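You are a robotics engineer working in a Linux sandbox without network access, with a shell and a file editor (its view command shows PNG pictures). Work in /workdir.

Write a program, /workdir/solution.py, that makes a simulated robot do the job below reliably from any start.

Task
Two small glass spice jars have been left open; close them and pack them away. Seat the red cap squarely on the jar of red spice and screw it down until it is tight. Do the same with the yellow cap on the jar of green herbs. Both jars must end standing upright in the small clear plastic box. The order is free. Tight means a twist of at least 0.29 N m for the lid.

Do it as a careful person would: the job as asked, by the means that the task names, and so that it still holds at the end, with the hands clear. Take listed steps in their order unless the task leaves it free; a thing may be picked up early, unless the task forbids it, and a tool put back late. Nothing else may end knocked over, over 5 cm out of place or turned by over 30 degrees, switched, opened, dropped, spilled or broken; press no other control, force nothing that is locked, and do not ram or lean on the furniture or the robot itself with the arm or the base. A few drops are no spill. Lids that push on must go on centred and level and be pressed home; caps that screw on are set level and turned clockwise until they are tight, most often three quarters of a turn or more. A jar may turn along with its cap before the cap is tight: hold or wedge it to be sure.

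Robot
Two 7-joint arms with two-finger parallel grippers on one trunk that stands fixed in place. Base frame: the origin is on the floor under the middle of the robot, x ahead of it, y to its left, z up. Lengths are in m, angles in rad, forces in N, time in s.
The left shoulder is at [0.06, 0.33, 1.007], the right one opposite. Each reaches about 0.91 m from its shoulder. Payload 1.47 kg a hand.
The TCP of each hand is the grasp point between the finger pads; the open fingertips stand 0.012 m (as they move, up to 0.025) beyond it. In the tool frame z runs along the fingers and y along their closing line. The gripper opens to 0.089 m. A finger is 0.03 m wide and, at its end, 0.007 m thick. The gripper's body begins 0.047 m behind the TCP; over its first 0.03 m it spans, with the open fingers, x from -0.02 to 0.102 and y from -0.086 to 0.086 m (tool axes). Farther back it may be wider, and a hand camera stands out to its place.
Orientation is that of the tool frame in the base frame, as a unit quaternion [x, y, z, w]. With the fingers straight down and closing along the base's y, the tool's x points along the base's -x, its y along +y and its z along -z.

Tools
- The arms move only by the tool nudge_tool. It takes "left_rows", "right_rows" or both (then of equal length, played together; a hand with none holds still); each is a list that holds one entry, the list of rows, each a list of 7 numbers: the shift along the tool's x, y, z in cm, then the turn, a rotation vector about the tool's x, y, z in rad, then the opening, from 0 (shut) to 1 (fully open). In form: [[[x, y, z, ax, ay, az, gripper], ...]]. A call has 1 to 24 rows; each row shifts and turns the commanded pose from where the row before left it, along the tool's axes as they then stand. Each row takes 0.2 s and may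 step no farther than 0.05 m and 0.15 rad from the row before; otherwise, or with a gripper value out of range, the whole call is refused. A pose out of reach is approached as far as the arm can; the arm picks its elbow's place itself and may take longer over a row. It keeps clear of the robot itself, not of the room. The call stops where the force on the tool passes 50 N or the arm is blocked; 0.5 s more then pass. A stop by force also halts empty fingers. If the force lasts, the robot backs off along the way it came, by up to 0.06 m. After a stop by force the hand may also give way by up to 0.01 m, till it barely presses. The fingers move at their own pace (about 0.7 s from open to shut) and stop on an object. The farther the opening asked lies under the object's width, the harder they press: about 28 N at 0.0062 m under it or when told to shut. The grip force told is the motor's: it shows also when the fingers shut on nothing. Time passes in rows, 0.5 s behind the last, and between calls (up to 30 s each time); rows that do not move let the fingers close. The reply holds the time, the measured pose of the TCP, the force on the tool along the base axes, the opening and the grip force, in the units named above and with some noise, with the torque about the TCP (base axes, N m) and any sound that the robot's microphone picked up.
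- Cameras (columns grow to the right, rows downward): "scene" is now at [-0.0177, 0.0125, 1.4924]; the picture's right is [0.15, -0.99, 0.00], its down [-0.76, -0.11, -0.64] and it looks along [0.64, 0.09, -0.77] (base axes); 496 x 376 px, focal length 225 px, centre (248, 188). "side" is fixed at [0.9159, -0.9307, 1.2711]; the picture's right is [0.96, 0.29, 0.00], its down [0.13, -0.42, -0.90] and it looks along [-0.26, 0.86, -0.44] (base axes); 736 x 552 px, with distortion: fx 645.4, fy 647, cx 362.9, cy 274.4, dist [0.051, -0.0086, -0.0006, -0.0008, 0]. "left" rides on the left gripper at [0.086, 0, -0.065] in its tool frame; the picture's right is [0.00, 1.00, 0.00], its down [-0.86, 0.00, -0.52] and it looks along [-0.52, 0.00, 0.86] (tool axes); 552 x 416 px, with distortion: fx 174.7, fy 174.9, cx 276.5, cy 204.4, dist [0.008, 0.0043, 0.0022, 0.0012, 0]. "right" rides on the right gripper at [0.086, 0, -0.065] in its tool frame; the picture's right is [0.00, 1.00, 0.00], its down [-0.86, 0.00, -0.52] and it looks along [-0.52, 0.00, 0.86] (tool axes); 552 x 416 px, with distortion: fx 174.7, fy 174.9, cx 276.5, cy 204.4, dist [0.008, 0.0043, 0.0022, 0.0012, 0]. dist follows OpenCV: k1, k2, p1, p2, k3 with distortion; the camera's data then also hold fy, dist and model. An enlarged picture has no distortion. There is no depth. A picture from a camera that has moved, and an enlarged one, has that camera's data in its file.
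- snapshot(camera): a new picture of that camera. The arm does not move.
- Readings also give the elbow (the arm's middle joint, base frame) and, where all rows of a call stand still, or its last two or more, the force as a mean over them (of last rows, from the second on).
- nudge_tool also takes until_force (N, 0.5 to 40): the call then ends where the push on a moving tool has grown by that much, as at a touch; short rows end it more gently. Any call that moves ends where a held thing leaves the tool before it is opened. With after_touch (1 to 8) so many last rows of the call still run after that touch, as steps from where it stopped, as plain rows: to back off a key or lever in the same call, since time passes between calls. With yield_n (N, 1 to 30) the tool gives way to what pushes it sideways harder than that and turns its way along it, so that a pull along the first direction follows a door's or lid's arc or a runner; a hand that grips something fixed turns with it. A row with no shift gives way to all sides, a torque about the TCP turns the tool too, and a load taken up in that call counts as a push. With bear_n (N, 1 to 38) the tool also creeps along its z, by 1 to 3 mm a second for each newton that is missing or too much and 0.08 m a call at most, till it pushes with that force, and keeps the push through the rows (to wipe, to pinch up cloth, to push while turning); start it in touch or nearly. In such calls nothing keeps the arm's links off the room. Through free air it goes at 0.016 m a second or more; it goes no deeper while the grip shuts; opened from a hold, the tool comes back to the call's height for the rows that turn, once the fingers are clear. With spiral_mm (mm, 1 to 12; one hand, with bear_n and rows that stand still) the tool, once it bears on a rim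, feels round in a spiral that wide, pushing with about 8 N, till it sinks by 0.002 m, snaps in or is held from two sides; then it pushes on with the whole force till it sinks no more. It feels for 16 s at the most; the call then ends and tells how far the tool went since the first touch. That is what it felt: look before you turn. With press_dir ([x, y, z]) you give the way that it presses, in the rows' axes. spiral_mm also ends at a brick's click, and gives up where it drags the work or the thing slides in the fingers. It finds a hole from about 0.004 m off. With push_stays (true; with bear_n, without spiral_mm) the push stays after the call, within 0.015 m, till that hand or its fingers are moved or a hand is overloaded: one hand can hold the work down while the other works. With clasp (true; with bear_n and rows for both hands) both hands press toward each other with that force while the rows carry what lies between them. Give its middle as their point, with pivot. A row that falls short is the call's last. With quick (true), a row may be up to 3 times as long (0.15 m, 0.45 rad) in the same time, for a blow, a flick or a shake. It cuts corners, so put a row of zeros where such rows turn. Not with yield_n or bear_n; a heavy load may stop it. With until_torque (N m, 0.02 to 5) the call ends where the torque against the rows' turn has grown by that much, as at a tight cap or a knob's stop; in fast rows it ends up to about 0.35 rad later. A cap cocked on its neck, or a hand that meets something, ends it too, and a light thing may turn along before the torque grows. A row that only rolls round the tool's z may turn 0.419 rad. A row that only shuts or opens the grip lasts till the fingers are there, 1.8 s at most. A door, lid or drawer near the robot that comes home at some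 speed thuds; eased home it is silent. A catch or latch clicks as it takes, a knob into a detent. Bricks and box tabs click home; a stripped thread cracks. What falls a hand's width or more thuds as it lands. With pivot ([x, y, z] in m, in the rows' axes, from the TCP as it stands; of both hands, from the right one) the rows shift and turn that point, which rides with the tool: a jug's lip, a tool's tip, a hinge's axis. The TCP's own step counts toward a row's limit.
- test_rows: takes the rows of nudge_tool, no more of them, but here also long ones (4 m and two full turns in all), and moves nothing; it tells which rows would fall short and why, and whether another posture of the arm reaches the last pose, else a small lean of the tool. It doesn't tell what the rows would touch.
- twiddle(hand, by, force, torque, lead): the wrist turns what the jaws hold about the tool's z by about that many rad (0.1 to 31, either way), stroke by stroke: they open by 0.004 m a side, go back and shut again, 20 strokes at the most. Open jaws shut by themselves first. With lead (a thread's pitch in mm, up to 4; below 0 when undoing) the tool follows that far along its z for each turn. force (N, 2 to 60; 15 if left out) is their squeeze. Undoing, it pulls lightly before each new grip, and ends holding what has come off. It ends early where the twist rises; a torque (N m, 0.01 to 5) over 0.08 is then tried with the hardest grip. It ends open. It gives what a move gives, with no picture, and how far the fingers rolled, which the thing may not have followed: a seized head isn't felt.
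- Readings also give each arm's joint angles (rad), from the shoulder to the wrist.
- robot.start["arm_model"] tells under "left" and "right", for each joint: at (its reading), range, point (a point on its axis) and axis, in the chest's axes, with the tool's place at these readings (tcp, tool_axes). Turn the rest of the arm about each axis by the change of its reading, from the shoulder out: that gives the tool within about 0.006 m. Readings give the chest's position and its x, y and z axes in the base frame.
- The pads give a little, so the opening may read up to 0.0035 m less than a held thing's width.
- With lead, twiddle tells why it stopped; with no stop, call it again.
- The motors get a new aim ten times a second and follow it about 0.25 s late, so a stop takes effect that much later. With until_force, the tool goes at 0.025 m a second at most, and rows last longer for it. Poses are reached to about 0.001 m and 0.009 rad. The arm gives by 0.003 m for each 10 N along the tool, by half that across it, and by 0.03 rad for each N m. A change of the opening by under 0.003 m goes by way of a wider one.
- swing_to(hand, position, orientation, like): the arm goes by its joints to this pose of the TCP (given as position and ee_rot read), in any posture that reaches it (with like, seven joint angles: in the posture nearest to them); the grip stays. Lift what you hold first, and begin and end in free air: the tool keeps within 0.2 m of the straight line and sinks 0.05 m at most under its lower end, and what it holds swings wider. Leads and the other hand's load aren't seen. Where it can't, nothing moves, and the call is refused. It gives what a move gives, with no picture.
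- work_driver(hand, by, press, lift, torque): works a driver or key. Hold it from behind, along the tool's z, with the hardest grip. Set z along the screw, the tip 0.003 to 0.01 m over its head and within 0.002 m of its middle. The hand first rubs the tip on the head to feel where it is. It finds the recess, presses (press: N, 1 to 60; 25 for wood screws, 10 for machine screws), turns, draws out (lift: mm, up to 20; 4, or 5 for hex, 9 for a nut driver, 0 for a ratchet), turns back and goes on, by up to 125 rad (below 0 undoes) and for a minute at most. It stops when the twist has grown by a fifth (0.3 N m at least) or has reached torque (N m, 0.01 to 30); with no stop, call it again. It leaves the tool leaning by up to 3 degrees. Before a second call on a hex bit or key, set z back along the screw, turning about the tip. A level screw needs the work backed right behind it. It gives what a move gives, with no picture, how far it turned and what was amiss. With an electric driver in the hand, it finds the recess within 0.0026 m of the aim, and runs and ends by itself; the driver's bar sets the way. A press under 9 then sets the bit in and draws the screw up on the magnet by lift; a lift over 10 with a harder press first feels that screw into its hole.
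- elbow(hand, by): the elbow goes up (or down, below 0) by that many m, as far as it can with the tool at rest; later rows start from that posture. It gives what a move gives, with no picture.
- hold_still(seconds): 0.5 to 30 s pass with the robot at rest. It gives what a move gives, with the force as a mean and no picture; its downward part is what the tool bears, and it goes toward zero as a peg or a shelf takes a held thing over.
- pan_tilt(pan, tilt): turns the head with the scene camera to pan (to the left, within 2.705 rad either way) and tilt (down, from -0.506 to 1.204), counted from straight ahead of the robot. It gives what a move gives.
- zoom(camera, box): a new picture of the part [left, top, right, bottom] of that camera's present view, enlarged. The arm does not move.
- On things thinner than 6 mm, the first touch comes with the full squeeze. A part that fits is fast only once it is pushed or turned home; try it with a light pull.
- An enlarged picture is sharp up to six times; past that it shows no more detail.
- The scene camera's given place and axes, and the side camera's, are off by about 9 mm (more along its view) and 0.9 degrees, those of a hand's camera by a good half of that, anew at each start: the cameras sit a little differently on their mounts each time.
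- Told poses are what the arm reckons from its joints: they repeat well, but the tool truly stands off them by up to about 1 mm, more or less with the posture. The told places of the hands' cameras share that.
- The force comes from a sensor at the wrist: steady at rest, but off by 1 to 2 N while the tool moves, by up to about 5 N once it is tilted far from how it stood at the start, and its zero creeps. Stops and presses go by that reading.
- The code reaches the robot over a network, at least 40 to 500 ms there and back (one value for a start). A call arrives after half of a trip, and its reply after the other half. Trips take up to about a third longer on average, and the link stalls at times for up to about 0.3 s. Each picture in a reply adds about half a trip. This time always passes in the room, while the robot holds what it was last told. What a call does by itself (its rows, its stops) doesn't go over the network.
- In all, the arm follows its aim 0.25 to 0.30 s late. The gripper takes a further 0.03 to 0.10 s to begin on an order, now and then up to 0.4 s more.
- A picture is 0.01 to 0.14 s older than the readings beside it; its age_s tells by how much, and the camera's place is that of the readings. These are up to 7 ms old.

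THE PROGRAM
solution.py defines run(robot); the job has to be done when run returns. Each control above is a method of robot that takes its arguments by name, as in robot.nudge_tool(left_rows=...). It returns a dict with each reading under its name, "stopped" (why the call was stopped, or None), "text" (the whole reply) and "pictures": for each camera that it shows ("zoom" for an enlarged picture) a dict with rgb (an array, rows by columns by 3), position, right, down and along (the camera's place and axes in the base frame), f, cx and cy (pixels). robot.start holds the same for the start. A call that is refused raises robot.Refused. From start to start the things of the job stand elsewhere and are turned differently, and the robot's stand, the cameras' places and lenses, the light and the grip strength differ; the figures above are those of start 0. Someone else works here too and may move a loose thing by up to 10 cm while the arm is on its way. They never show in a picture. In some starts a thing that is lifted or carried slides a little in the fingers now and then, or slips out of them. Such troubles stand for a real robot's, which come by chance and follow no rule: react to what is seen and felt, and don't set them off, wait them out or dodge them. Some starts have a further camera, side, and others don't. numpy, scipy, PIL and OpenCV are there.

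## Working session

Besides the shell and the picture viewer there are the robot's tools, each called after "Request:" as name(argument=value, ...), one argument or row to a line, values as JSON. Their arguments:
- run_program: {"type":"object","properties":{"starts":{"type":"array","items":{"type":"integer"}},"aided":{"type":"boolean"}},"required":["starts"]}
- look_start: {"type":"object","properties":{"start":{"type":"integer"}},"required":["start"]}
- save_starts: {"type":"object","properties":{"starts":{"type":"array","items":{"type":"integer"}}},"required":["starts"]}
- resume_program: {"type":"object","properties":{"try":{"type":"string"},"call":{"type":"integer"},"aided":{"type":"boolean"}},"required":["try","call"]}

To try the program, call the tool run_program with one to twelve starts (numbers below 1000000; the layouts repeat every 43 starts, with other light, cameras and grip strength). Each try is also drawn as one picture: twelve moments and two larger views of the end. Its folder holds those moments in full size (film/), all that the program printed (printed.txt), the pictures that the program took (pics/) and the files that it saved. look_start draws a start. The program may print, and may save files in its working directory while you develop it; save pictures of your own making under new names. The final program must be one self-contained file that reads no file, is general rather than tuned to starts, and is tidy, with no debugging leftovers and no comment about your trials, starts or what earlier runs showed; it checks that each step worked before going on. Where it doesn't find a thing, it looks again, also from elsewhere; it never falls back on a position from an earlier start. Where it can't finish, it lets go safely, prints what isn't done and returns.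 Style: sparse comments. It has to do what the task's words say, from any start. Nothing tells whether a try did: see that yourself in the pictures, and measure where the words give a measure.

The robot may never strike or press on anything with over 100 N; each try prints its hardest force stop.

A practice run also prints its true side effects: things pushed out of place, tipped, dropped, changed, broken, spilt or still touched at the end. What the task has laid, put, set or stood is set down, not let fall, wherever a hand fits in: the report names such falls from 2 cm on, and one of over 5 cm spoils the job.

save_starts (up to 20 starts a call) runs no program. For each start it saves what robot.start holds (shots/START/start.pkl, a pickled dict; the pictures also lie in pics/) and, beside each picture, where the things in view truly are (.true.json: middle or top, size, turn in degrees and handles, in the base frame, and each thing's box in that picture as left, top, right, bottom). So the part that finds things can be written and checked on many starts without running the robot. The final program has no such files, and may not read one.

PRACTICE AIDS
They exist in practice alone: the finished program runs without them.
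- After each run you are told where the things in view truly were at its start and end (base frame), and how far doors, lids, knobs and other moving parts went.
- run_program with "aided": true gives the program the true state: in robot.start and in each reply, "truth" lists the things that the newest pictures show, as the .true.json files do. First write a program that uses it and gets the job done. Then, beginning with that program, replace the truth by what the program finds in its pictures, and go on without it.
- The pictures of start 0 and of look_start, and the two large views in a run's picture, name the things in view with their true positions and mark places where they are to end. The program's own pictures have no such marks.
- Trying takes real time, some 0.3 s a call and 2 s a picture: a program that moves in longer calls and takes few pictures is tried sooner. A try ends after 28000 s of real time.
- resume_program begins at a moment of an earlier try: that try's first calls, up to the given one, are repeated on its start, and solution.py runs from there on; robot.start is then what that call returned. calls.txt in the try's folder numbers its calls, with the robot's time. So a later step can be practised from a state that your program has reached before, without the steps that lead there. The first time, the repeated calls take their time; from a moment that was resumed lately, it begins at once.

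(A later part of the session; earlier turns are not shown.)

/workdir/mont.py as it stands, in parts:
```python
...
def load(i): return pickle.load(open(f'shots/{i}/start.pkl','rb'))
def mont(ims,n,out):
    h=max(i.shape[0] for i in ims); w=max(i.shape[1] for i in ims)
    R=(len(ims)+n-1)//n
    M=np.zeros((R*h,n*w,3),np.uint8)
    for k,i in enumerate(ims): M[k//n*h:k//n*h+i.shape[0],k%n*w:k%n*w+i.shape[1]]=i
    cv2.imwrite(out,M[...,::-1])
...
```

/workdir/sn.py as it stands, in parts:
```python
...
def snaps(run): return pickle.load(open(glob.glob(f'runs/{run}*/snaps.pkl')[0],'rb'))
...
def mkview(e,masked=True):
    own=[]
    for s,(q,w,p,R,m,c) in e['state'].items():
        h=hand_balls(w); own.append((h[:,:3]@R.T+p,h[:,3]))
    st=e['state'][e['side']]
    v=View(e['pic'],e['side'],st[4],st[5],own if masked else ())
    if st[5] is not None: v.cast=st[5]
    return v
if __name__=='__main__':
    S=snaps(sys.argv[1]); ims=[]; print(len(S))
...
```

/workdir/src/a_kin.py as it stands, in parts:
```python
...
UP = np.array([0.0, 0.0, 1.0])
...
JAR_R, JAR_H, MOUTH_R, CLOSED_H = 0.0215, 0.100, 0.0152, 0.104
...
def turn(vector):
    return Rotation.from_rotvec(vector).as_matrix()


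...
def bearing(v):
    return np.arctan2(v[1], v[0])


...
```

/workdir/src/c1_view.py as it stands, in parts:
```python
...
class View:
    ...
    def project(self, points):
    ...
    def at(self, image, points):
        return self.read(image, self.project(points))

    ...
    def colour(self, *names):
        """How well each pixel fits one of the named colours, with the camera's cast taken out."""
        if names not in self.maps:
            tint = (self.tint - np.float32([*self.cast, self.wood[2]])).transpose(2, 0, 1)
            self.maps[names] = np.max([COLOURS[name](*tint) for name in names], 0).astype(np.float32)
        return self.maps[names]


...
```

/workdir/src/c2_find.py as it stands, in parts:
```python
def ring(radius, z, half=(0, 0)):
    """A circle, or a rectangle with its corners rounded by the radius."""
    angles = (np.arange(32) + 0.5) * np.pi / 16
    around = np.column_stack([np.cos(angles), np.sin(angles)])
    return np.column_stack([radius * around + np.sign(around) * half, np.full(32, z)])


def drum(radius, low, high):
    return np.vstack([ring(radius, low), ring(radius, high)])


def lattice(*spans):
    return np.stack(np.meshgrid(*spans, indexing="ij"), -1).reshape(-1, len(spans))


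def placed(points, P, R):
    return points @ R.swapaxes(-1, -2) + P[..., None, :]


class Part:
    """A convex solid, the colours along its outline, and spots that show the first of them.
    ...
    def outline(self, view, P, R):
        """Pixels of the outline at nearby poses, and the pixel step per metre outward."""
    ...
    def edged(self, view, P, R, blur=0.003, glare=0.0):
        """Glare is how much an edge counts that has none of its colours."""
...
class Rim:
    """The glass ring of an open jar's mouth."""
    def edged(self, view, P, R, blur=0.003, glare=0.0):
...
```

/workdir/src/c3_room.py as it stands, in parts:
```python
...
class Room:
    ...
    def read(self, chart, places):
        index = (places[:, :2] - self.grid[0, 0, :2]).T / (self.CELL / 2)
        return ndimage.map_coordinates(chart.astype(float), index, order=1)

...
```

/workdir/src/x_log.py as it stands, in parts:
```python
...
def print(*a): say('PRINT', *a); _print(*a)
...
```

Request:
run_program(
  starts=[0,1,27],
  aided=true,
)

```text
start 0: the program ran to its end; ended at 1734 s after 616 calls; force stops 0; side effects: none; picture: runs/022_start0/film.png
truly, at the start (base frame, m): paprika jar middle [0.527, 0.078, 0.81], turned -32.0 degrees; oregano jar middle [0.521, 0.211, 0.81], turned -173.0 degrees; food box top [0.917, -0.346, 0.764], turned -30.0 degrees; lid middle [0.431, 0.12, 0.769], turned -45.0 degrees; serving plate middle [0.619, 0.371, 0.772], turned -45.0 degrees; lid middle [0.643, -0.106, 0.769], turned -45.0 degrees
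truly, at the end (base frame, m): paprika jar middle [0.516, 0.085, 0.81], turned -35.0 degrees; oregano jar middle [0.471, 0.242, 0.81], turned -176.0 degrees; lid middle [0.471, 0.242, 0.855], turned 135.0 degrees; serving plate middle [0.619, 0.371, 0.772], turned -45.0 degrees
truly, parts that move: less heat key slides from 0 (shut) to 2 (open) mm: -0 at the start, -0 to -0 on the way, -0 at the end; left table drawer slides from 0 (shut) to 320 (open) mm: 0 at the start, 0 to 0 on the way, 0 at the end; dial turns from 0 (shut) to 355 (open) degrees: 0 at the start, 0 to 0 on the way, 0 at the end; more heat key slides from 0 (shut) to 2 (open) mm: -0 at the start, -0 to -0 on the way, -0 at the end; hob power key slides from 0 (shut) to 2 (open) mm: -0 at the start, -0 to -0 on the way, -0 at the end
Looking again: the box is not where it was.
Looking again: the jar of spice is not where it was.
Looking again: the box is not where it was.
Looking again: the jar of spice is not where it was.
Looking again: the box is not where it was.
Looking again: the jar of spice is not where it was.
Looking again: the box is not where it was.
Looking again: the box is not where it was.
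Looking again: the box is not where it was.
Looking again: the box is not where it was.
Stopping: the box is not where it was.
Not done: the jar of spice does not stand in the box.
Not done: the jar of herbs does not stand in the box.

start 1: the program ran to its end; ended at 1451 s after 600 calls; force stops 0; side effects: none; picture: runs/022_start1/film.png
truly, at the start (base frame, m): paprika jar middle [0.299, -0.413, 0.81], turned -68.0 degrees; oregano jar middle [0.369, -0.345, 0.81], turned 123.0 degrees; food box top [0.34, -0.702, 0.764], turned 99.0 degrees; lid middle [0.34, -0.17, 0.769], turned -90.0 degrees; lid middle [0.33, -0.48, 0.769], turned -90.0 degrees; serving plate middle [0.65, -0.125, 0.772], turned -90.0 degrees; food box middle [0.34, -0.702, 0.79], turned 99.0 degrees; less heat key middle [0.565, -0.75, 0.822], slid to -0.0 (shut 0.0, open 0.002); glass pan lid middle [0.645, -0.44, 0.796], turned -60.0 degrees; left table drawer middle [0.449, -0.35, 0.661], slid to 0.0 (shut 0.0, open 0.32)
truly, at the end (base frame, m): paprika jar middle [0.335, -0.666, 0.814], turned -88.0 degrees; oregano jar middle [0.345, -0.728, 0.814], turned 123.0 degrees; lid middle [0.335, -0.666, 0.859], turned -40.0 degrees; lid middle [0.345, -0.728, 0.859], turned -61.0 degrees; food box middle [0.34, -0.702, 0.79], turned 99.0 degrees
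truly, parts that move: less heat key slides from 0 (shut) to 2 (open) mm: -0 at the start, -0 to -0 on the way, -0 at the end; left table drawer slides from 0 (shut) to 320 (open) mm: 0 at the start, 0 to 0 on the way, 0 at the end; more heat key slides from 0 (shut) to 2 (open) mm: -0 at the start, -0 to -0 on the way, -0 at the end; hob power key slides from 0 (shut) to 2 (open) mm: -0 at the start, -0 to -0 on the way, -0 at the end; dial turns from 0 (shut) to 355 (open) degrees: 0 at the start, 0 to 0 on the way, 0 at the end
Looking again: the red cap does not go on.
Looking again: the red cap does not go on.
Looking again: the red cap does not go on.
Looking again: the red cap does not go on.
Looking again: the red cap does not go on.

start 27: the program ran to its end; ended at 456 s after 235 calls; force stops 0; side effects: none; picture: runs/022_start27/film.png
truly, at the start (base frame, m): paprika jar middle [0.465, -0.066, 0.81], turned 105.0 degrees; oregano jar middle [0.53, 0.183, 0.81], turned -118.0 degrees; food box top [0.607, -0.316, 0.764], turned -159.0 degrees; lid middle [0.53, 0.02, 0.769], turned -90.0 degrees; food box middle [0.607, -0.316, 0.79], turned -159.0 degrees; lid middle [0.54, 0.33, 0.769], turned -90.0 degrees; less heat key middle [0.765, -0.25, 0.822], slid to -0.0 (shut 0.0, open 0.002); more heat key middle [0.764, -0.36, 0.822], slid to -0.0 (shut 0.0, open 0.002)
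truly, at the end (base frame, m): paprika jar middle [0.633, -0.308, 0.814], turned 106.0 degrees; oregano jar middle [0.572, -0.329, 0.814], turned -121.0 degrees; food box top [0.607, -0.316, 0.764], turned -159.0 degrees; lid middle [0.572, -0.329, 0.859], turned -8.0 degrees; lid middle [0.633, -0.308, 0.859], turned 7.0 degrees; food box middle [0.607, -0.316, 0.79], turned -159.0 degrees
truly, parts that move: less heat key slides from 0 (shut) to 2 (open) mm: -0 at the start, -0 to -0 on the way, -0 at the end; more heat key slides from 0 (shut) to 2 (open) mm: -0 at the start, -0 to -0 on the way, -0 at the end; hob power key slides from 0 (shut) to 2 (open) mm: -0 at the start, -0 to -0 on the way, -0 at the end; right table drawer slides from 0 (shut) to 320 (open) mm: 0 at the start, 0 to 0 on the way, 0 at the end; left table drawer slides from 0 (shut) to 320 (open) mm: 0 at the start, 0 to 0 on the way, 0 at the end; dial turns from 0 (shut) to 355 (open) degrees: 0 at the start, 0 to 0 on the way, 0 at the end
```

```bash
cd /workdir; for s in 0 1 27; do ls -l --time-style=+%H:%M runs/022_start$s/{solution.py,log.txt} | awk '{printf $6" "}'; tail -1 runs/022_start$s/log.txt; done; paste - - < load.txt | awk 'NR%6==0{printf $1":"$2" "}'; echo; cut -c1-170 runs/022_start0/log.txt | head -60
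```

```text
19:21 18:15 [1734 #616 s110] cpu 590 {'swing_to': [230, 980, 656], 'snapshot': [111, 203, 0], 'nudge_tool': [249, 2092, 1044], 'hold_still': [26, 90, 34]}
19:19 18:15 [1450 #600 s115] cpu 167 {'swing_to': [135, 534, 336], 'snapshot': [116, 195, 0], 'nudge_tool': [322, 2876, 1083], 'hold_still': [27, 82, 32]}
18:33 18:15 [ 456 #235 s41] cpu 80 {'swing_to': [51, 200, 129], 'snapshot': [42, 60, 0], 'nudge_tool': [115, 675, 298], 'hold_still': [27, 83, 29]}
18:18:0.24 18:24:0.50 18:30:0.24 18:36:0.17 18:42:0.05 18:48:0.08 18:54:0.69 19:00:0.57 19:06:0.34 19:12:0.47 
[  72 #37 s9] find box 0.68 - 
[  72 #37 s9] find red cap 0.79 - 
[  72 #37 s9] find yellow cap 0.83 - 
[  72 #37 s9] find jar of spice 0.43 [-2.5  2.3 -0.6] tilt 0/0 
[  72 #37 s9] find jar of herbs 0.60 [-0.9  2.  -0.6] tilt 0/0 
[  72 #37 s9] survey level 0.7594 (19s)
[  99 #43 s10] confirm jar of spice 0.45 [-0.9  2.4 -0.6] tilt 0/0 
[ 106 #45 s11] confirm jar of spice 0.53 [-4.  -2.7 -0.6] tilt 0/0 
[ 112 #47 s11] take jar of spice left pitch 10 z 49 ease 0.99 w 0.0424 F 27.9 force [-1.   0.2  0.6] 
[ 112 #48 s12] mouth [-0.4  1.4 -0.6] tilt 0/0 body [2.6 5.1 0. ] 
[ 121 #52 s13] confirm red cap 0.73 [-1.  -0.3 -0.6] tilt 0/0 
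[ 127 #54 s14] confirm red cap 0.80 [-0.2  0.2 -0.6] tilt 0/0 
[ 132 #56 s14] take red cap right pitch 90 z 26 ease 1.00 w 0.0388 F 27.5 force [ 0.  -0.1  0. ] 
[ 141 #62 s16] refit red cap 0.61 d [ 0.  -1.1  0. ] err [ 0.2  0.  -0.8] tilt 0/0 -> [-0.6  0.7 -0.8] tilt 0/0 
[ 145 #64 s16] lower True z 126.7 
[ 150 #65 s16]    text nudge_tool ['the right tool went since the first touch: [-0.0009, -0.0013, -0.0114]', 'stopped in row 2 (right hand): it sank and bears again, or i
[ 150 #65 s16] seat z 88.4 force [-0.2  1.1  0.3] err [-0.6  0.1 -0.6] tilt 0/0 
[ 215 #105 s17] screw turned 4.65 z 87.6 86:0.01 18:0.04 86:0.00 18:0.03 86:0.00 18:0.04 86:0.01 42:-0.16 37:0.23 32:0.28 29:0.34 28:0.36 26:0.37 25:0.39 | cap-mouth [ 1.
[ 237 #116 s18] confirm box 0.71 [-1.  1.] yaw -0.2 
[ 276 #121 s19] confirm jar of spice 0.52 [-2.4  0.5 -0.6] tilt 0/0 
[ 282 #123 s20] confirm jar of spice 0.62 [-1.3  0.9 -0.6] tilt 0/0 
[ 289 #125 s20] take jar of spice right pitch 34 z 100 move 60cm lift 2 ease 0.90 w 0.0388 F 27.6 force [-0.1  0.3  3.3] 
[ 301 #130 s21] confirm box 0.56 [-2.5  3.9] yaw 1.6 
[ 305 #132 s22] confirm box FALSE 0.00 [-2.5  3.9] yaw 1.6 
[ 305 #132 s22] PRINT Looking again: the box is not where it was.
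[ 323 #138 s22] lower True z 99.9 
[ 344 #149 s24] find box 0.73 [-0.8  2.1] yaw -0.2 
[ 344 #149 s24] find jar of spice* FALSE 0.22 - 
[ 352 #152 s25] find jar of spice* 0.33 [268.8 -21.2  -0.6] tilt 0/0 
[ 358 #153 s25] POSTURE right [0.84, 1.32, -2.48, 1.92, 0.88, 2.25, 2.2] [1.14, 1.09, -2.4, 1.97, 0.73, 2.01, 2.43]
[ 364 #157 s26] confirm box 0.85 [-1.4  3.1] yaw 0.1 
[ 404 #162 s27] confirm jar of spice FALSE 0.00 [268.8 -21.2  -0.6] tilt 0/0 
[ 404 #162 s27] PRINT Looking again: the jar of spice is not where it was.
[ 422 #171 s29] find jar of spice* 0.55 [ 1.1  0.1 -0.6] tilt 0/0 
[ 430 #174 s30] confirm box 0.85 [-0.8  2.3] yaw -0.2 
[ 472 #180 s31] confirm jar of spice 0.65 [-2.4  2.1 -0.6] tilt 0/0 
[ 478 #182 s32] confirm jar of spice 0.76 [-1.5  1.3 -0.6] tilt 0/0 
[ 484 #184 s32] take jar of spice right pitch 34 z 100 move 60cm lift 2 ease 0.90 w 0.0388 F 27.9 force [0.7 0.  2.4] 
[ 495 #189 s33] confirm box 0.68 [-3.   3.8] yaw 1.9 
[ 499 #191 s34] confirm box FALSE 0.00 [-3.   3.8] yaw 1.9 
[ 499 #191 s34] PRINT Looking again: the box is not where it was.
[ 517 #197 s34] lower True z 100.4 
[ 539 #208 s36] find box 0.74 [-1.   2.2] yaw -0.5 
[ 539 #208 s36] find jar of spice* FALSE 0.24 - 
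[ 546 #211 s37] find jar of spice* 0.32 [286.  -28.2  -0.6] tilt 0/0 
[ 560 #217 s38] confirm box 1.02 [-2.1  2.8] yaw -0.2 
[ 599 #222 s39] confirm jar of spice FALSE 0.00 [286.  -28.2  -0.6] tilt 0/0 
[ 599 #222 s39] PRINT Looking again: the jar of spice is not where it was.
[ 620 #232 s41] find jar of spice* 0.55 [ 0.8  0.  -0.6] tilt 0/0 
[ 630 #236 s42] confirm box 1.03 [-1.4  2.8] yaw -0.2 
[ 671 #242 s43] confirm jar of spice 0.78 [-3.1  2.3 -0.6] tilt 0/0 
[ 677 #244 s44] confirm jar of spice 0.92 [-1.7  1.5 -0.6] tilt 0/0 
[ 684 #246 s44] take jar of spice right pitch 34 z 100 move 60cm lift 2 ease 0.90 w 0.0396 F 27.5 force [-0.6 -0.1  2.1] 
[ 694 #251 s45] confirm box 0.94 [-1.6  3.3] yaw -0.5 
[ 698 #253 s46] confirm box FALSE 0.41 [-1.6  3.3] yaw -0.5 
[ 698 #253 s46] PRINT Looking again: the box is not where it was.
[ 714 #259 s46] lower True z 119.3 
[ 736 #270 s48] find box 0.72 [-1.7  2.3] yaw -0.6 
[ 736 #270 s48] find jar of spice* FALSE 0.24 - 
[ 743 #273 s49] find jar of spice* 0.31 [292.8 -34.2  -0.6] tilt 0/0 
```

```bash
cd /workdir && grep -v "find\|confirm" runs/022_start1/log.txt | cut -c1-190 | sed 's/the right tool went since the first touch//; s/the left tool went since the first touch//' | awk 'NR<26 || NR>95' ; cp v/a.png v/b.png; NO=1 python3 sn.py 022_start0 3 21 22 46 23 24 25
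```

```text
[  39 #21 s4] look_at left FAILED (array([ 0.4, -0.2,  0.8]), 1.3, 0.84, 0.4) 
[  58 #33 s8] survey level 0.7594 (19s)
[ 100 #44 s10] take jar of herbs left pitch 10 z 49 ease 0.66 w 0.0415 F 28.0 force [ 0.   0.4 -0.5] 
[ 100 #45 s11] mouth [ 0.3  0.8 -0.6] tilt 0/0 body [-0.5  2.3  0. ] 
[ 118 #54 s13] take yellow cap right pitch 90 z 26 ease 0.52 w 0.0387 F 27.4 force [-0.2  0.4  0.2] 
[ 126 #60 s15] refit yellow cap 0.81 d [ 0.  -0.7  0. ] err [ 0.4 -0.1 -1. ] tilt 1/1 -> [ 0.9  0.5 -1. ] tilt 1/1 
[ 131 #62 s15] lower True z 114.4 
[ 131 #62 s15] seat z 87.9 force [-0.3  0.   0.3] err [ 0.3 -0.1 -0.6] tilt 0/0 
[ 184 #95 s16] screw turned 4.53 z 88.0 -8:0.01 -76:0.04 -8:0.00 -77:0.04 -8:0.00 -77:0.03 -8:0.00 -50:-0.19 -55:0.26 -58:0.32 -60:0.36 -61:0.39 | cap-mouth [ 2.9  0.6 -2.3] 
[ 251 #118 s19] take jar of herbs right pitch 90 z 103 move 39cm lift 2 ease 0.97 w 0.0387 F 27.7 force [-0.2  0.5 -0.2] 
[ 263 #126 s22] held [ 0.6  0.8 -0.5] tilt 1/0
[ 270 #128 s22] lower True z 106.8 
[ 306 #143 s25] take jar of spice left pitch 10 z 49 ease 0.96 w 0.042 F 27.8 force [ 0.8  0.  -0.6] 
[ 306 #144 s26] mouth [ 3.5  6.2 -0.6] tilt 0/0 body [-0.7 -1.   0. ] 
[ 322 #152 s28] take red cap right pitch 90 z 26 ease 0.54 w 0.0387 F 27.8 force [-0.1  0.4 -0.2] 
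[ 331 #158 s30] refit red cap 0.71 d [0.  0.4 0. ] err [-0.2 -0.5 -0.3] tilt 0/0 -> [-0.6 -0.3 -0.3] tilt 0/0 
[ 334 #160 s30] lower True z 125.8 
[ 352 #161 s30]    text nudge_tool [': [-0.0026, -0.0042, 0.0001]']
[ 353 #165 s32] refit red cap 0.70 d [0. 0. 0.] err [-0.1 -0.1 -0.3] tilt 0/0 -> [-0.1 -0.1 -0.3] tilt 0/0 
[ 357 #167 s32] lower True z 125.7 
[ 374 #168 s32]    text nudge_tool [': [-0.0017, -0.0064, 0.0001]']
[ 376 #172 s34] refit red cap 0.73 d [ 0.  -0.3  0. ] err [-0.6 -0.9 -0.4] tilt 0/0 -> [-0.4 -1.  -0.4] tilt 0/0 
[ 380 #174 s34] lower True z 125.9 
[ 397 #175 s34]    text nudge_tool [': [-0.0007, -0.0003, -0.0001]']
[ 399 #179 s36] refit red cap 0.72 d [0. 0. 0.] err [-0.4 -0.5 -1. ] tilt 1/0 -> [-0.4 -0.5 -1. ] tilt 1/0 
[1170 #463 s96] PRINT Looking again: the red cap does not go on.
[1179 #468 s96] lower True z 26.2 
[1251 #497 s100] take jar of spice left pitch 10 z 49 ease 0.84 w 0.0415 F 27.7 force [ 0.8 -0.4  3. ] 
[1251 #498 s101] mouth [-2.9 -5.  -0.6] tilt 0/0 body [-0.7 -1.8  0. ] 
[1266 #505 s103] take red cap right pitch 90 z 26 ease 0.38 w 0.0387 F 28.4 force [-0.3  0.5 -1.1] 
[1272 #511 s105] refit red cap 0.69 d [ 0.  -0.3  0. ] err [ 0.1  0.8 -1.1] tilt 0/0 -> [ 0.3  0.7 -1.1] tilt 0/0 
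[1276 #513 s105] lower True z 126.3 
[1293 #514 s105]    text nudge_tool [': [0.0021, 0.0053, -0.0112]', 'stopped in row 2 (right hand): it sank and bears again, or is held from two side
[1293 #514 s105] seat z 88.6 force [-0.9  1.2 -0.9] err [ 0.6  0.6 -0.6] tilt 0/0 
[1353 #554 s106] screw turned 4.67 z 86.7 -84:0.00 -153:0.04 -84:0.00 -153:0.02 -84:0.00 -153:0.02 -84:0.01 -127:-0.15 -131:0.21 -137:0.27 -140:0.32 -142:0.35 -143:0.38 -145:0.38 -146:0.40 |
[1410 #576 s109] take jar of spice right pitch 90 z 103 move 26cm lift 2 ease 0.72 w 0.0387 F 27.7 force [-0.5  0.4 -1.5] 
[1420 #584 s112] held [ 0.2  0.5 -0.6] tilt 1/1
[1427 #586 s112] lower True z 107.1 
[1450 #600 s115] cpu 167 {'swing_to': [135, 534, 336], 'snapshot': [116, 195, 0], 'nudge_tool': [322, 2876, 1083], 'hold_still': [27, 82, 32]}
111
```

View /workdir/v/a.png

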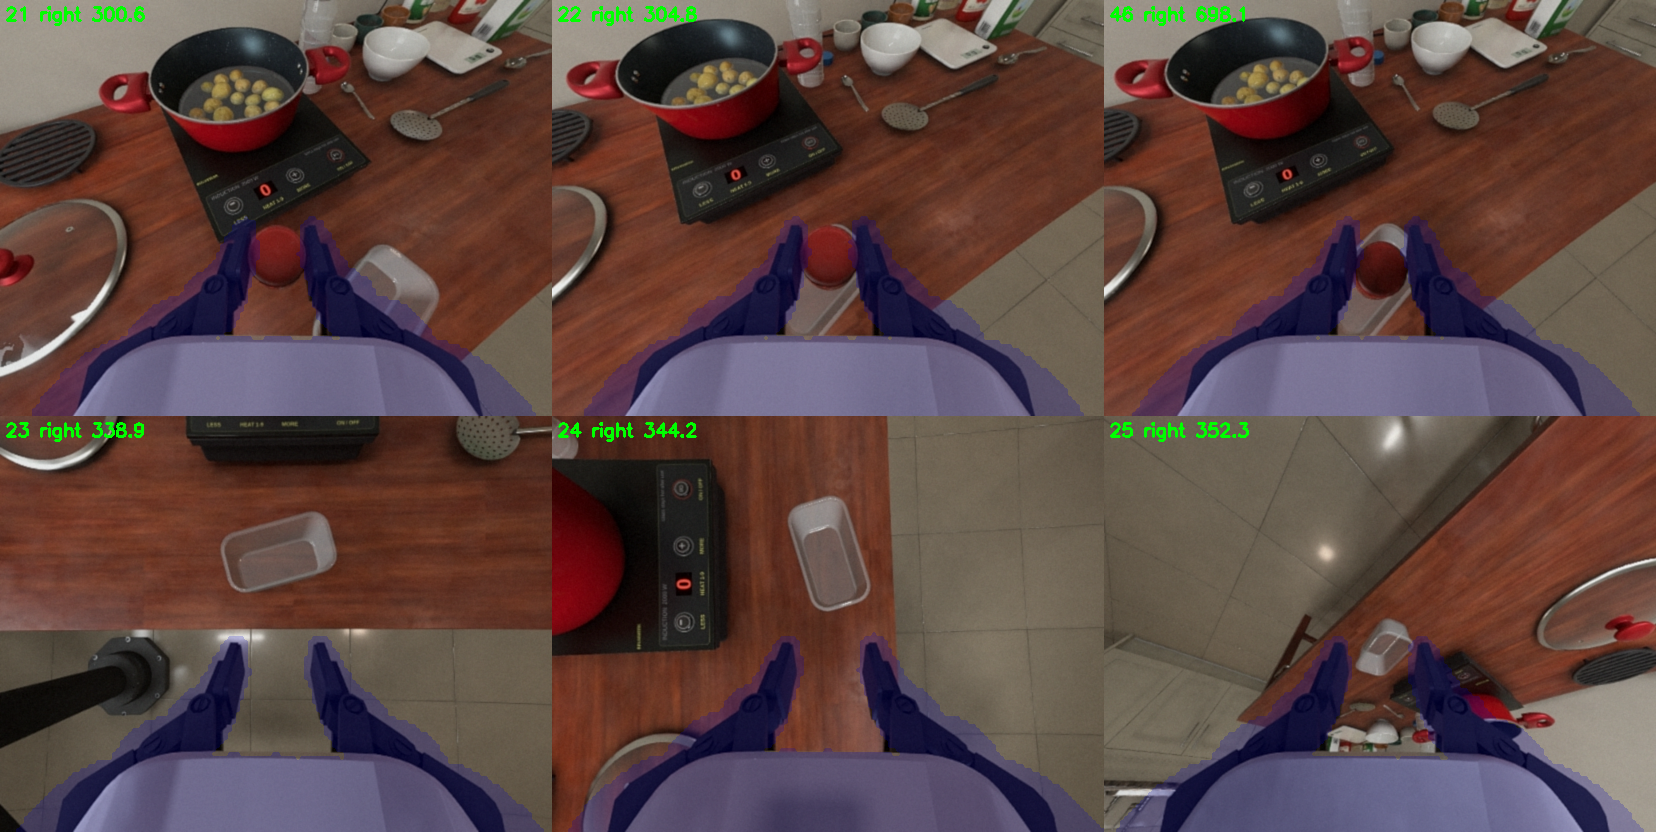

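```bash
cd /workdir && cat > t21.py <<'E'
"""all mouth pictures, enlarged, with truth"""
from sn import *
np.set_printoptions(precision=1,suppress=True,linewidth=200)
def mouths():
    out=[]
    for d in sorted(glob.glob('runs/0[1-9]*/snaps.pkl')):
        if d<'runs/016': continue
        for k,e in enumerate(pickle.load(open(d,'rb'))):
            if e.get('tag') and e['tag'][0]=='mouth' and e['truth']:
                t=[t for t in e['truth'] if t['name'].startswith('paprika' if 'spice' in e['tag'][1] else 'oregano')][0]
                out.append((d[5:8]+'/'+d.split('start')[1].split('/')[0]+f'/{k}',e,np.array(t['centre'])-0.05*UP))
    return out
if __name__=='__main__':
    M=mouths(); pickle.dump(M,open('mouths.pkl','wb')); ims=[]; print(len(M))
    for n,e,T in [M[i] for i in map(int,sys.argv[1:])]:
        v=mkview(e,False); c=v.project(T+0.085*UP); Z=3
        A=np.array([[Z,0,210-Z*c[0]],[0,Z,210-Z*c[1]]]); im=cv2.warpAffine(v.rgb,A,(420,420),flags=cv2.INTER_CUBIC).clip(0,255).astype(np.uint8)
        for x,y in v.project(ring(MOUTH_R,0.0995)+T)[::2]@A[:,:2].T+A[:,2]: cv2.circle(im,(int(x*16),int(y*16)),24,(0,255,255),-1,16,4)
        cv2.putText(im,n,(5,20),0,0.6,(0,255,0),2); ims.append(im)
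    mont(ims,4,'v/a.png')
E
grep -h mouth runs/022*/log.txt | grep -v screw | cut -c1-90; python3 t21.py 0 1 5 6 7 8 12 14
```

```text
[ 112 #48 s12] mouth [-0.4  1.4 -0.6] tilt 0/0 body [2.6 5.1 0. ] 
[ 893 #324 s60] mouth [ 0.4  1.  -0.6] tilt 0/0 body [-1.9 -0.4  0. ] 
[ 100 #45 s11] mouth [ 0.3  0.8 -0.6] tilt 0/0 body [-0.5  2.3  0. ] 
[ 306 #144 s26] mouth [ 3.5  6.2 -0.6] tilt 0/0 body [-0.7 -1.   0. ] 
[ 494 #215 s41] mouth [ 3.2  5.  -0.6] tilt 1/0 body [-1.1 -1.4  0. ] 
[ 686 #287 s56] mouth [ 3.8  5.2 -0.6] tilt 0/0 body [-0.8 -1.6  0. ] 
[ 874 #358 s71] mouth [ 2.9  5.5 -0.6] tilt 0/0 body [-1.2 -2.3  0. ] 
[1060 #425 s86] mouth [ 3.2  6.8 -0.6] tilt 0/0 body [ 0.3 -1.4  0. ] 
[1251 #498 s101] mouth [-2.9 -5.  -0.6] tilt 0/0 body [-0.7 -1.8  0. ] 
[  94 #46 s12] mouth [ 1.8  0.4 -1.4] tilt 0/0 body [-2.4  0.9  0. ] 
[ 278 #142 s27] mouth [-3.1 -0.1 -1.4] tilt 0/0 body [-2.1  0.2  0. ] 
16
```

View /workdir/v/a.png

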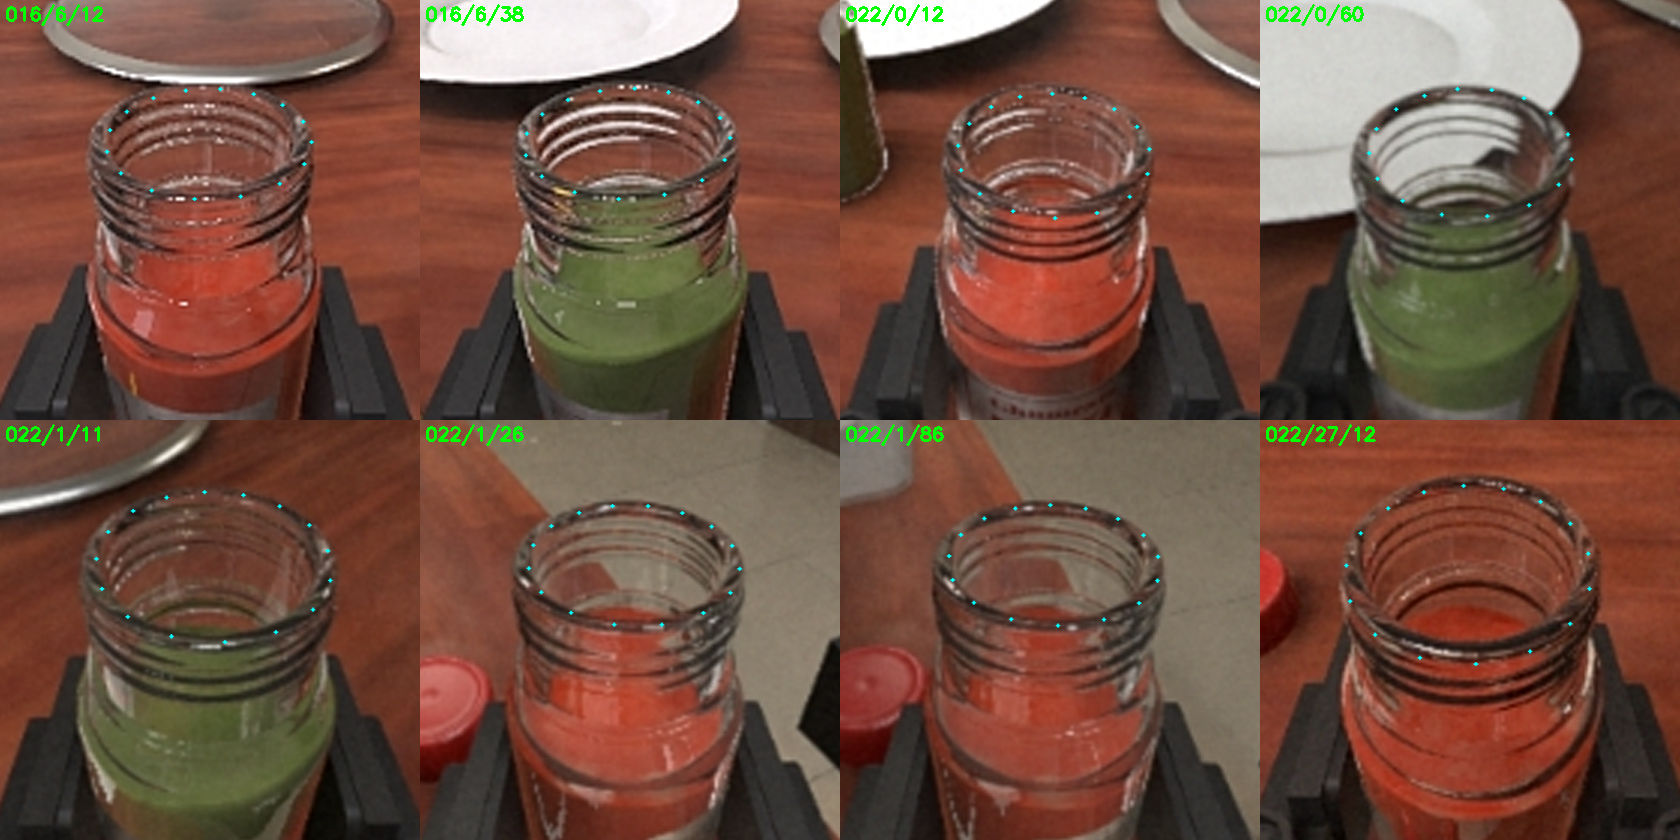

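```bash
cd /workdir && cat > t22.py <<'E'
from sn import *
np.set_printoptions(precision=1,suppress=True,linewidth=220)
M=pickle.load(open('mouths.pkl','rb'))
def meas(v,P,kind,r=MOUTH_R,z=JAR_H-0.001,step=0.0025):
    R=np.tile(np.eye(3),(len(P),1,1))
    inner,on,outer=(v.project(placed(ring(r+d,z),P,R)) for d in (-step,0,step))
    if kind=='glass':
        g=v.colour('glass'); return np.tanh(3*(v.read(g,on)-(v.read(g,inner)+v.read(g,outer))/2)).mean(1)
    L=v.lum
    a,b,c=(v.read(L,x) for x in (inner,on,outer))
    if kind=='dark': return np.tanh(3*((a+c)/2-b)).mean(1)
    if kind=='min': return np.tanh(3*(np.minimum(a,c)-b)).mean(1)
    if kind=='out': return np.tanh(3*(c-b)).mean(1)
for kind,kw in [('glass',{}),('dark',{}),('min',{}),('out',{}),('dark',dict(r=0.016)),('min',dict(r=0.016)),('out',dict(r=0.016)),('dark',dict(z=0.098,r=0.0155)),('dark',dict(step=0.0035))]:
    ex,ey,mg=[],[],[]
    for n,e,T in M:
        v=mkview(e,False); v.lum=cv2.GaussianBlur(np.log(v.rgb[...,0]+4),(0,0),1.0); R=e['state'][e['side']][3]; az=bearing(R[:,2]); A=turn(az*UP)
        T=np.array([*T[:2],e['level']])
        xs,ys=np.arange(-12,12.1,0.5),np.arange(-3,3.1,0.5); X=lattice(xs,ys,[0])
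        s=meas(v,T+X@A.T/1000,kind,**kw); b=X[s.argmax()]; ex.append(b[0]); ey.append(b[1]); mg.append(s.max()-s[np.abs(X[:,0]-b[0])>2.6].max())
    print(kind,kw,'\n  x',np.array(ex),'sd y %.1f'%np.std(ey),'margin %.2f %.2f'%(min(mg),np.median(mg)))
E
python3 t22.py
```

```text
glass {} 
  x [ 3.5  3.   3.5  3.   0.   3.5  0.5  1.5  5.5  5.5  5.5  5.5 -8.5  5.   3.5 -1. ] sd y 0.6 margin 0.02 0.16
dark {} 
  x [-8.5 -8.  -7.  -6.  -1.5  2.5  1.   1.5  1.   1.   1.   1.   1.5  1.   3.  -0.5] sd y 0.6 margin 0.00 0.18
min {} 
  x [-8.  -8.  -7.  -6.  -1.   3.   0.   1.5  1.   1.5  1.   1.   1.   1.   3.  -0.5] sd y 0.6 margin 0.04 0.23
out {} 
  x [-8.5 -8.  -7.  -6.5  0.  -6.   1.  -6.5  1.5  1.5  1.5  1.5  1.5  1.   3.  -0.5] sd y 0.6 margin 0.02 0.18
dark {'r': 0.016} 
  x [ 2.5  6.5  4.   3.   0.5  3.   0.5 -4.   1.5  2.   1.5  1.5  1.5  1.   3.5 -0.5] sd y 1.0 margin 0.00 0.20
min {'r': 0.016} 
  x [ 2.5 -8.   3.5  3.   0.   3.   0.   2.   2.   1.5  1.5  1.   1.5  0.5  3.5 -0.5] sd y 0.8 margin 0.00 0.17
out {'r': 0.016} 
  x [ 2.5 -8.  -7.   3.   0.5 -3.5  1.  -4.   2.   2.   2.   1.5  1.5  1.5  3.5  0. ] sd y 0.9 margin 0.00 0.22
dark {'z': 0.098, 'r': 0.0155} 
  x [-7.  -6.5 -5.5 -5.   1.   4.   2.5  3.   2.5  2.5  2.5  2.5  2.5  2.   4.   1. ] sd y 0.6 margin 0.01 0.18
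dark {'step': 0.0035} 
  x [-8.5 -8.  -7.   1.5 -0.5 -4.   1.   1.5  1.   1.5  1.   1.   1.   1.   3.   0. ] sd y 0.7 margin 0.01 0.24
```

```bash
cd /workdir && cat > t23.py <<'E'
from sn import *
M=pickle.load(open('mouths.pkl','rb'))
rows=[[],[]]
for i,(n,e,T) in enumerate(M):
    if i in (9,10,11,12): continue
    v=mkview(e,False); R=e['state'][e['side']][3]; az=bearing(R[:,2])
    for j,(c,zs,r) in enumerate(((np.pi,np.arange(0.112,-0.012,-0.00025),0.0205),(0,np.arange(0.112,0.075,-0.00025),0.016))):
        a=az+c+np.linspace(-1.1,1.1,110)*(1 if j else -1)
        pts=T+np.stack([r*np.cos(a)+0*zs[:,None],r*np.sin(a)+0*zs[:,None],zs[:,None]+0*a],-1)
        if j==0: pts[zs>0.083,:,:2]=T[:2]+(pts[zs>0.083,:,:2]-T[:2])*0.0165/0.0205
        im=v.at(v.rgb,pts); im=(255*(im/255)**0.7).astype(np.uint8)
        for z in (0.1,0.09,0.08,0.07,0.06,0.05,0): 
            k=int((0.112-z)/0.00025)
            if k<len(im): im[k,:8]=(0,255,255)
        rows[j].append(im)
im=np.vstack([np.hstack(rows[1]),np.hstack(rows[0])]); cv2.imwrite('v/a.png',im[...,::-1])
E
python3 t23.py
```

```text
(no output)
```

View /workdir/v/a.png

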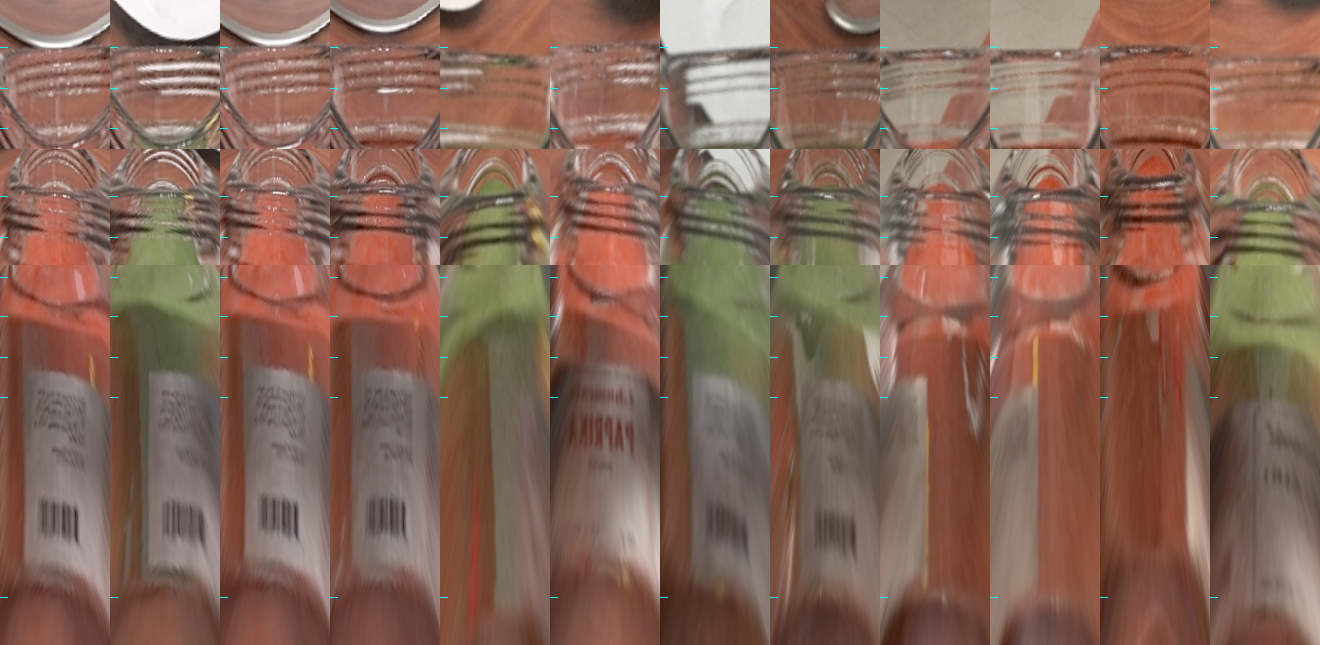

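```bash
cd /workdir && cat > t22.py <<'E'
from sn import *
np.set_printoptions(precision=1,suppress=True,linewidth=220)
M=pickle.load(open('mouths.pkl','rb'))
V=[mkview(e,False) for n,e,T in M]
def busy(v,s,k):
    g=np.sqrt(sum((d**2).sum(2) for d in np.gradient(v.tint,axis=(0,1))))
    return cv2.GaussianBlur(g/(g+k),(0,0),s).astype(np.float32)
for low,r,s,k,step in [(0.087,0.0168,1.5,0.1,0.0015),(0.087,0.0175,1.5,0.1,0.0015),(0.087,0.0175,2,0.1,0.002),(0.087,0.0175,2,0.05,0.002),(0.087,0.0175,2,0.2,0.002),(0.087,0.0175,3,0.1,0.003),(0.085,0.0175,2,0.1,0.002)]:
    ex,ey,mg=[],[],[]; part=Part(drum(r,low,JAR_H),None,None)
    for v,(n,e,T) in zip(V,M):
        R=e['state'][e['side']][3]; az=bearing(R[:,2]); A=turn(az*UP); E=busy(v,s,k)
        T=np.array([*T[:2],e['level']])
        xs,ys=np.arange(-12,12.1,0.5),np.arange(-3,3.1,0.5); X=lattice(xs,ys,[0]); P=T+X@A.T/1000
        px,out=part.outline(v,P,np.tile(np.eye(3),(len(P),1,1)))
        sc=(v.read(E,px-step*out)-v.read(E,px+step*out)).mean(1); b=X[sc.argmax()]; ex.append(b[0]); ey.append(b[1]); mg.append(1-sc[np.abs(X[:,0]-b[0])>3.6].max()/sc.max())
    print(low,r,s,k,step,'\n  x',np.array(ex),'sd %.1f y %.1f'%(np.std(ex),np.std(ey)),'margin %.2f %.2f'%(min(mg),np.median(mg)))
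E
python3 t22.py
```

```text
0.087 0.0168 1.5 0.1 0.0015 
  x [-5.5 -6.  -4.5  2.5  0.   2.5  1.5  1.   1.5  1.5  1.5  1.5  1.5  1.   3.5 -0.5] sd 2.8 y 0.6 margin 0.05 0.39
0.087 0.0175 1.5 0.1 0.0015 
  x [ 3.   4.   4.   3.   0.5  3.   1.5  1.5  1.5  1.5  1.5  1.5  1.5  1.   4.  -0.5] sd 1.3 y 0.6 margin 0.04 0.30
0.087 0.0175 2 0.1 0.002 
  x [ 3.5  4.   4.   2.5  0.   2.5  1.5  1.5  1.5  2.   1.5  2.   2.   1.5  3.5 -0.5] sd 1.2 y 0.6 margin 0.10 0.23
0.087 0.0175 2 0.05 0.002 
  x [ 3.   4.   4.   2.5  0.   2.5  1.5  1.5  1.5  2.   1.5  2.   2.   1.5  4.  -0.5] sd 1.2 y 0.6 margin 0.04 0.22
0.087 0.0175 2 0.2 0.002 
  x [ 3.5  4.   4.   2.5  0.5  2.5  1.5  1.5  1.5  2.   2.   2.   2.   1.5  3.5 -0.5] sd 1.2 y 0.6 margin 0.15 0.24
0.087 0.0175 3 0.1 0.003 
  x [ 4.5  4.   2.5  1.  -0.5  1.5  1.5  0.5  0.5  1.   0.5  1.   2.   0.   3.5 -1. ] sd 1.5 y 0.7 margin 0.02 0.14
0.085 0.0175 2 0.1 0.002 
  x [5.  5.5 6.  4.  1.  3.5 2.5 2.5 2.  2.5 0.5 0.5 3.  0.5 4.5 0.5] sd 1.8 y 0.6 margin 0.02 0.16
```

```bash
cd /workdir && cat > t22.py <<'E'
from sn import *
np.set_printoptions(precision=1,suppress=True,linewidth=220)
M=pickle.load(open('mouths.pkl','rb'))
V=[mkview(e,False) for n,e,T in M]
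def busy(v,s,k):
    g=np.sqrt(sum((d**2).sum(2) for d in np.gradient(v.tint,axis=(0,1))))
    return cv2.GaussianBlur(g/(g+k),(0,0),s).astype(np.float32)
for low,r,s,k,step,zs,wd in [(0.087,0.0175,2,0.2,0.002,[0],0),(0.088,0.0175,2,0.3,0.002,[0],0),(0.089,0.0175,2,0.3,0.002,[0],0),(0.088,0.018,2,0.3,0.002,[0],0),(0.088,0.018,2,0.3,0.002,np.arange(-3,3.1),0),(0.088,0.0175,2,0.3,0.002,np.arange(-3,3.1),0),(0.088,0.018,2,0.3,0.002,[0],0.3),(0.088,0.018,2,0.3,0.002,np.arange(-3,3.1),0.3)]:
    ex,ey,ez,mg=[],[],[],[]; part=Part(drum(r,low,JAR_H),None,None)
    for v,(n,e,T) in zip(V,M):
        R=e['state'][e['side']][3]; az=bearing(R[:,2]); A=turn(az*UP); E=busy(v,s,k)
        T=np.array([*T[:2],e['level']])
        xs,ys=np.arange(-10,12.1,0.5),np.arange(-3,3.1,0.5); X=lattice(xs,ys,zs); P=T+X@A.T/1000; I=np.tile(np.eye(3),(len(P),1,1))
        px,out=part.outline(v,P,I)
        sc=(v.read(E,px-step*out)-v.read(E,px+step*out)).mean(1)
        if wd: sc=sc+wd*Rim().edged(v,P,I,0.001)[0]
        b=X[sc.argmax()]; ex.append(b[0]); ey.append(b[1]); ez.append(b[2]); mg.append(1-sc[np.abs(X[:,0]-b[0])>3.6].max()/sc.max())
    print(low,r,s,k,step,wd,'\n  x',np.array(ex),'mean %.1f sd %.1f y %.1f z %.1f'%(np.mean(ex),np.std(ex),np.std(ey),np.mean(ez)),'margin %.2f %.2f'%(min(mg),np.median(mg)))
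E
python3 t22.py
```

```text
0.087 0.0175 2 0.2 0.002 0 
  x [ 3.5  4.   4.   2.5  0.5  2.5  2.   1.5  1.5  2.   2.   2.   2.   1.5  3.5 -0.5] mean 2.2 sd 1.2 y 0.6 z 0.0 margin 0.15 0.24
0.088 0.0175 2 0.3 0.002 0 
  x [ 2.5  3.   3.5  2.   0.   2.   1.5  1.   1.5  1.5  1.5  1.5  1.5  1.   3.5 -1. ] mean 1.7 sd 1.1 y 0.6 z 0.0 margin 0.17 0.31
0.089 0.0175 2 0.3 0.002 0 
  x [ 1.5  2.5  2.   1.  -0.5  1.5  1.   0.5  0.5  1.   0.5  1.   1.   0.5  3.  -1.5] mean 1.0 sd 1.0 y 0.6 z 0.0 margin 0.16 0.35
0.088 0.018 2 0.3 0.002 0 
  x [ 3.   3.5  4.   2.5  0.   2.5  1.5  1.5  1.5  2.   1.5  1.5  2.   1.   3.5 -0.5] mean 1.9 sd 1.2 y 0.7 z 0.0 margin 0.19 0.28
0.088 0.018 2 0.3 0.002 0 
  x [-0.5  1.   1.   4.   1.   3.5  2.5  3.   1.5  2.   3.   1.5  3.   2.   4.5 -0.5] mean 2.0 sd 1.4 y 0.6 z -0.2 margin 0.07 0.14
0.088 0.0175 2 0.3 0.002 0 
  x [-1.  -0.5  0.5  2.5  0.5  1.   0.   1.5  0.   0.5  0.5  0.5  1.5  1.   3.5 -2. ] mean 0.6 sd 1.3 y 0.7 z 0.8 margin 0.05 0.14
0.088 0.018 2 0.3 0.002 0.3 
  x [ 3.   3.5  3.5  3.   0.   3.5  1.   1.   1.   1.5  1.   1.5  1.5  0.5  3.5 -1. ] mean 1.8 sd 1.4 y 0.6 z 0.0 margin 0.12 0.36
0.088 0.018 2 0.3 0.002 0.3 
  x [ 0.   0.   1.   1.5  0.   2.   1.   0.  -1.5 -1.5 -1.5 -1.5 -1.5 -2.   2.5 -2. ] mean -0.2 sd 1.4 y 0.7 z 1.5 margin 0.07 0.18
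```

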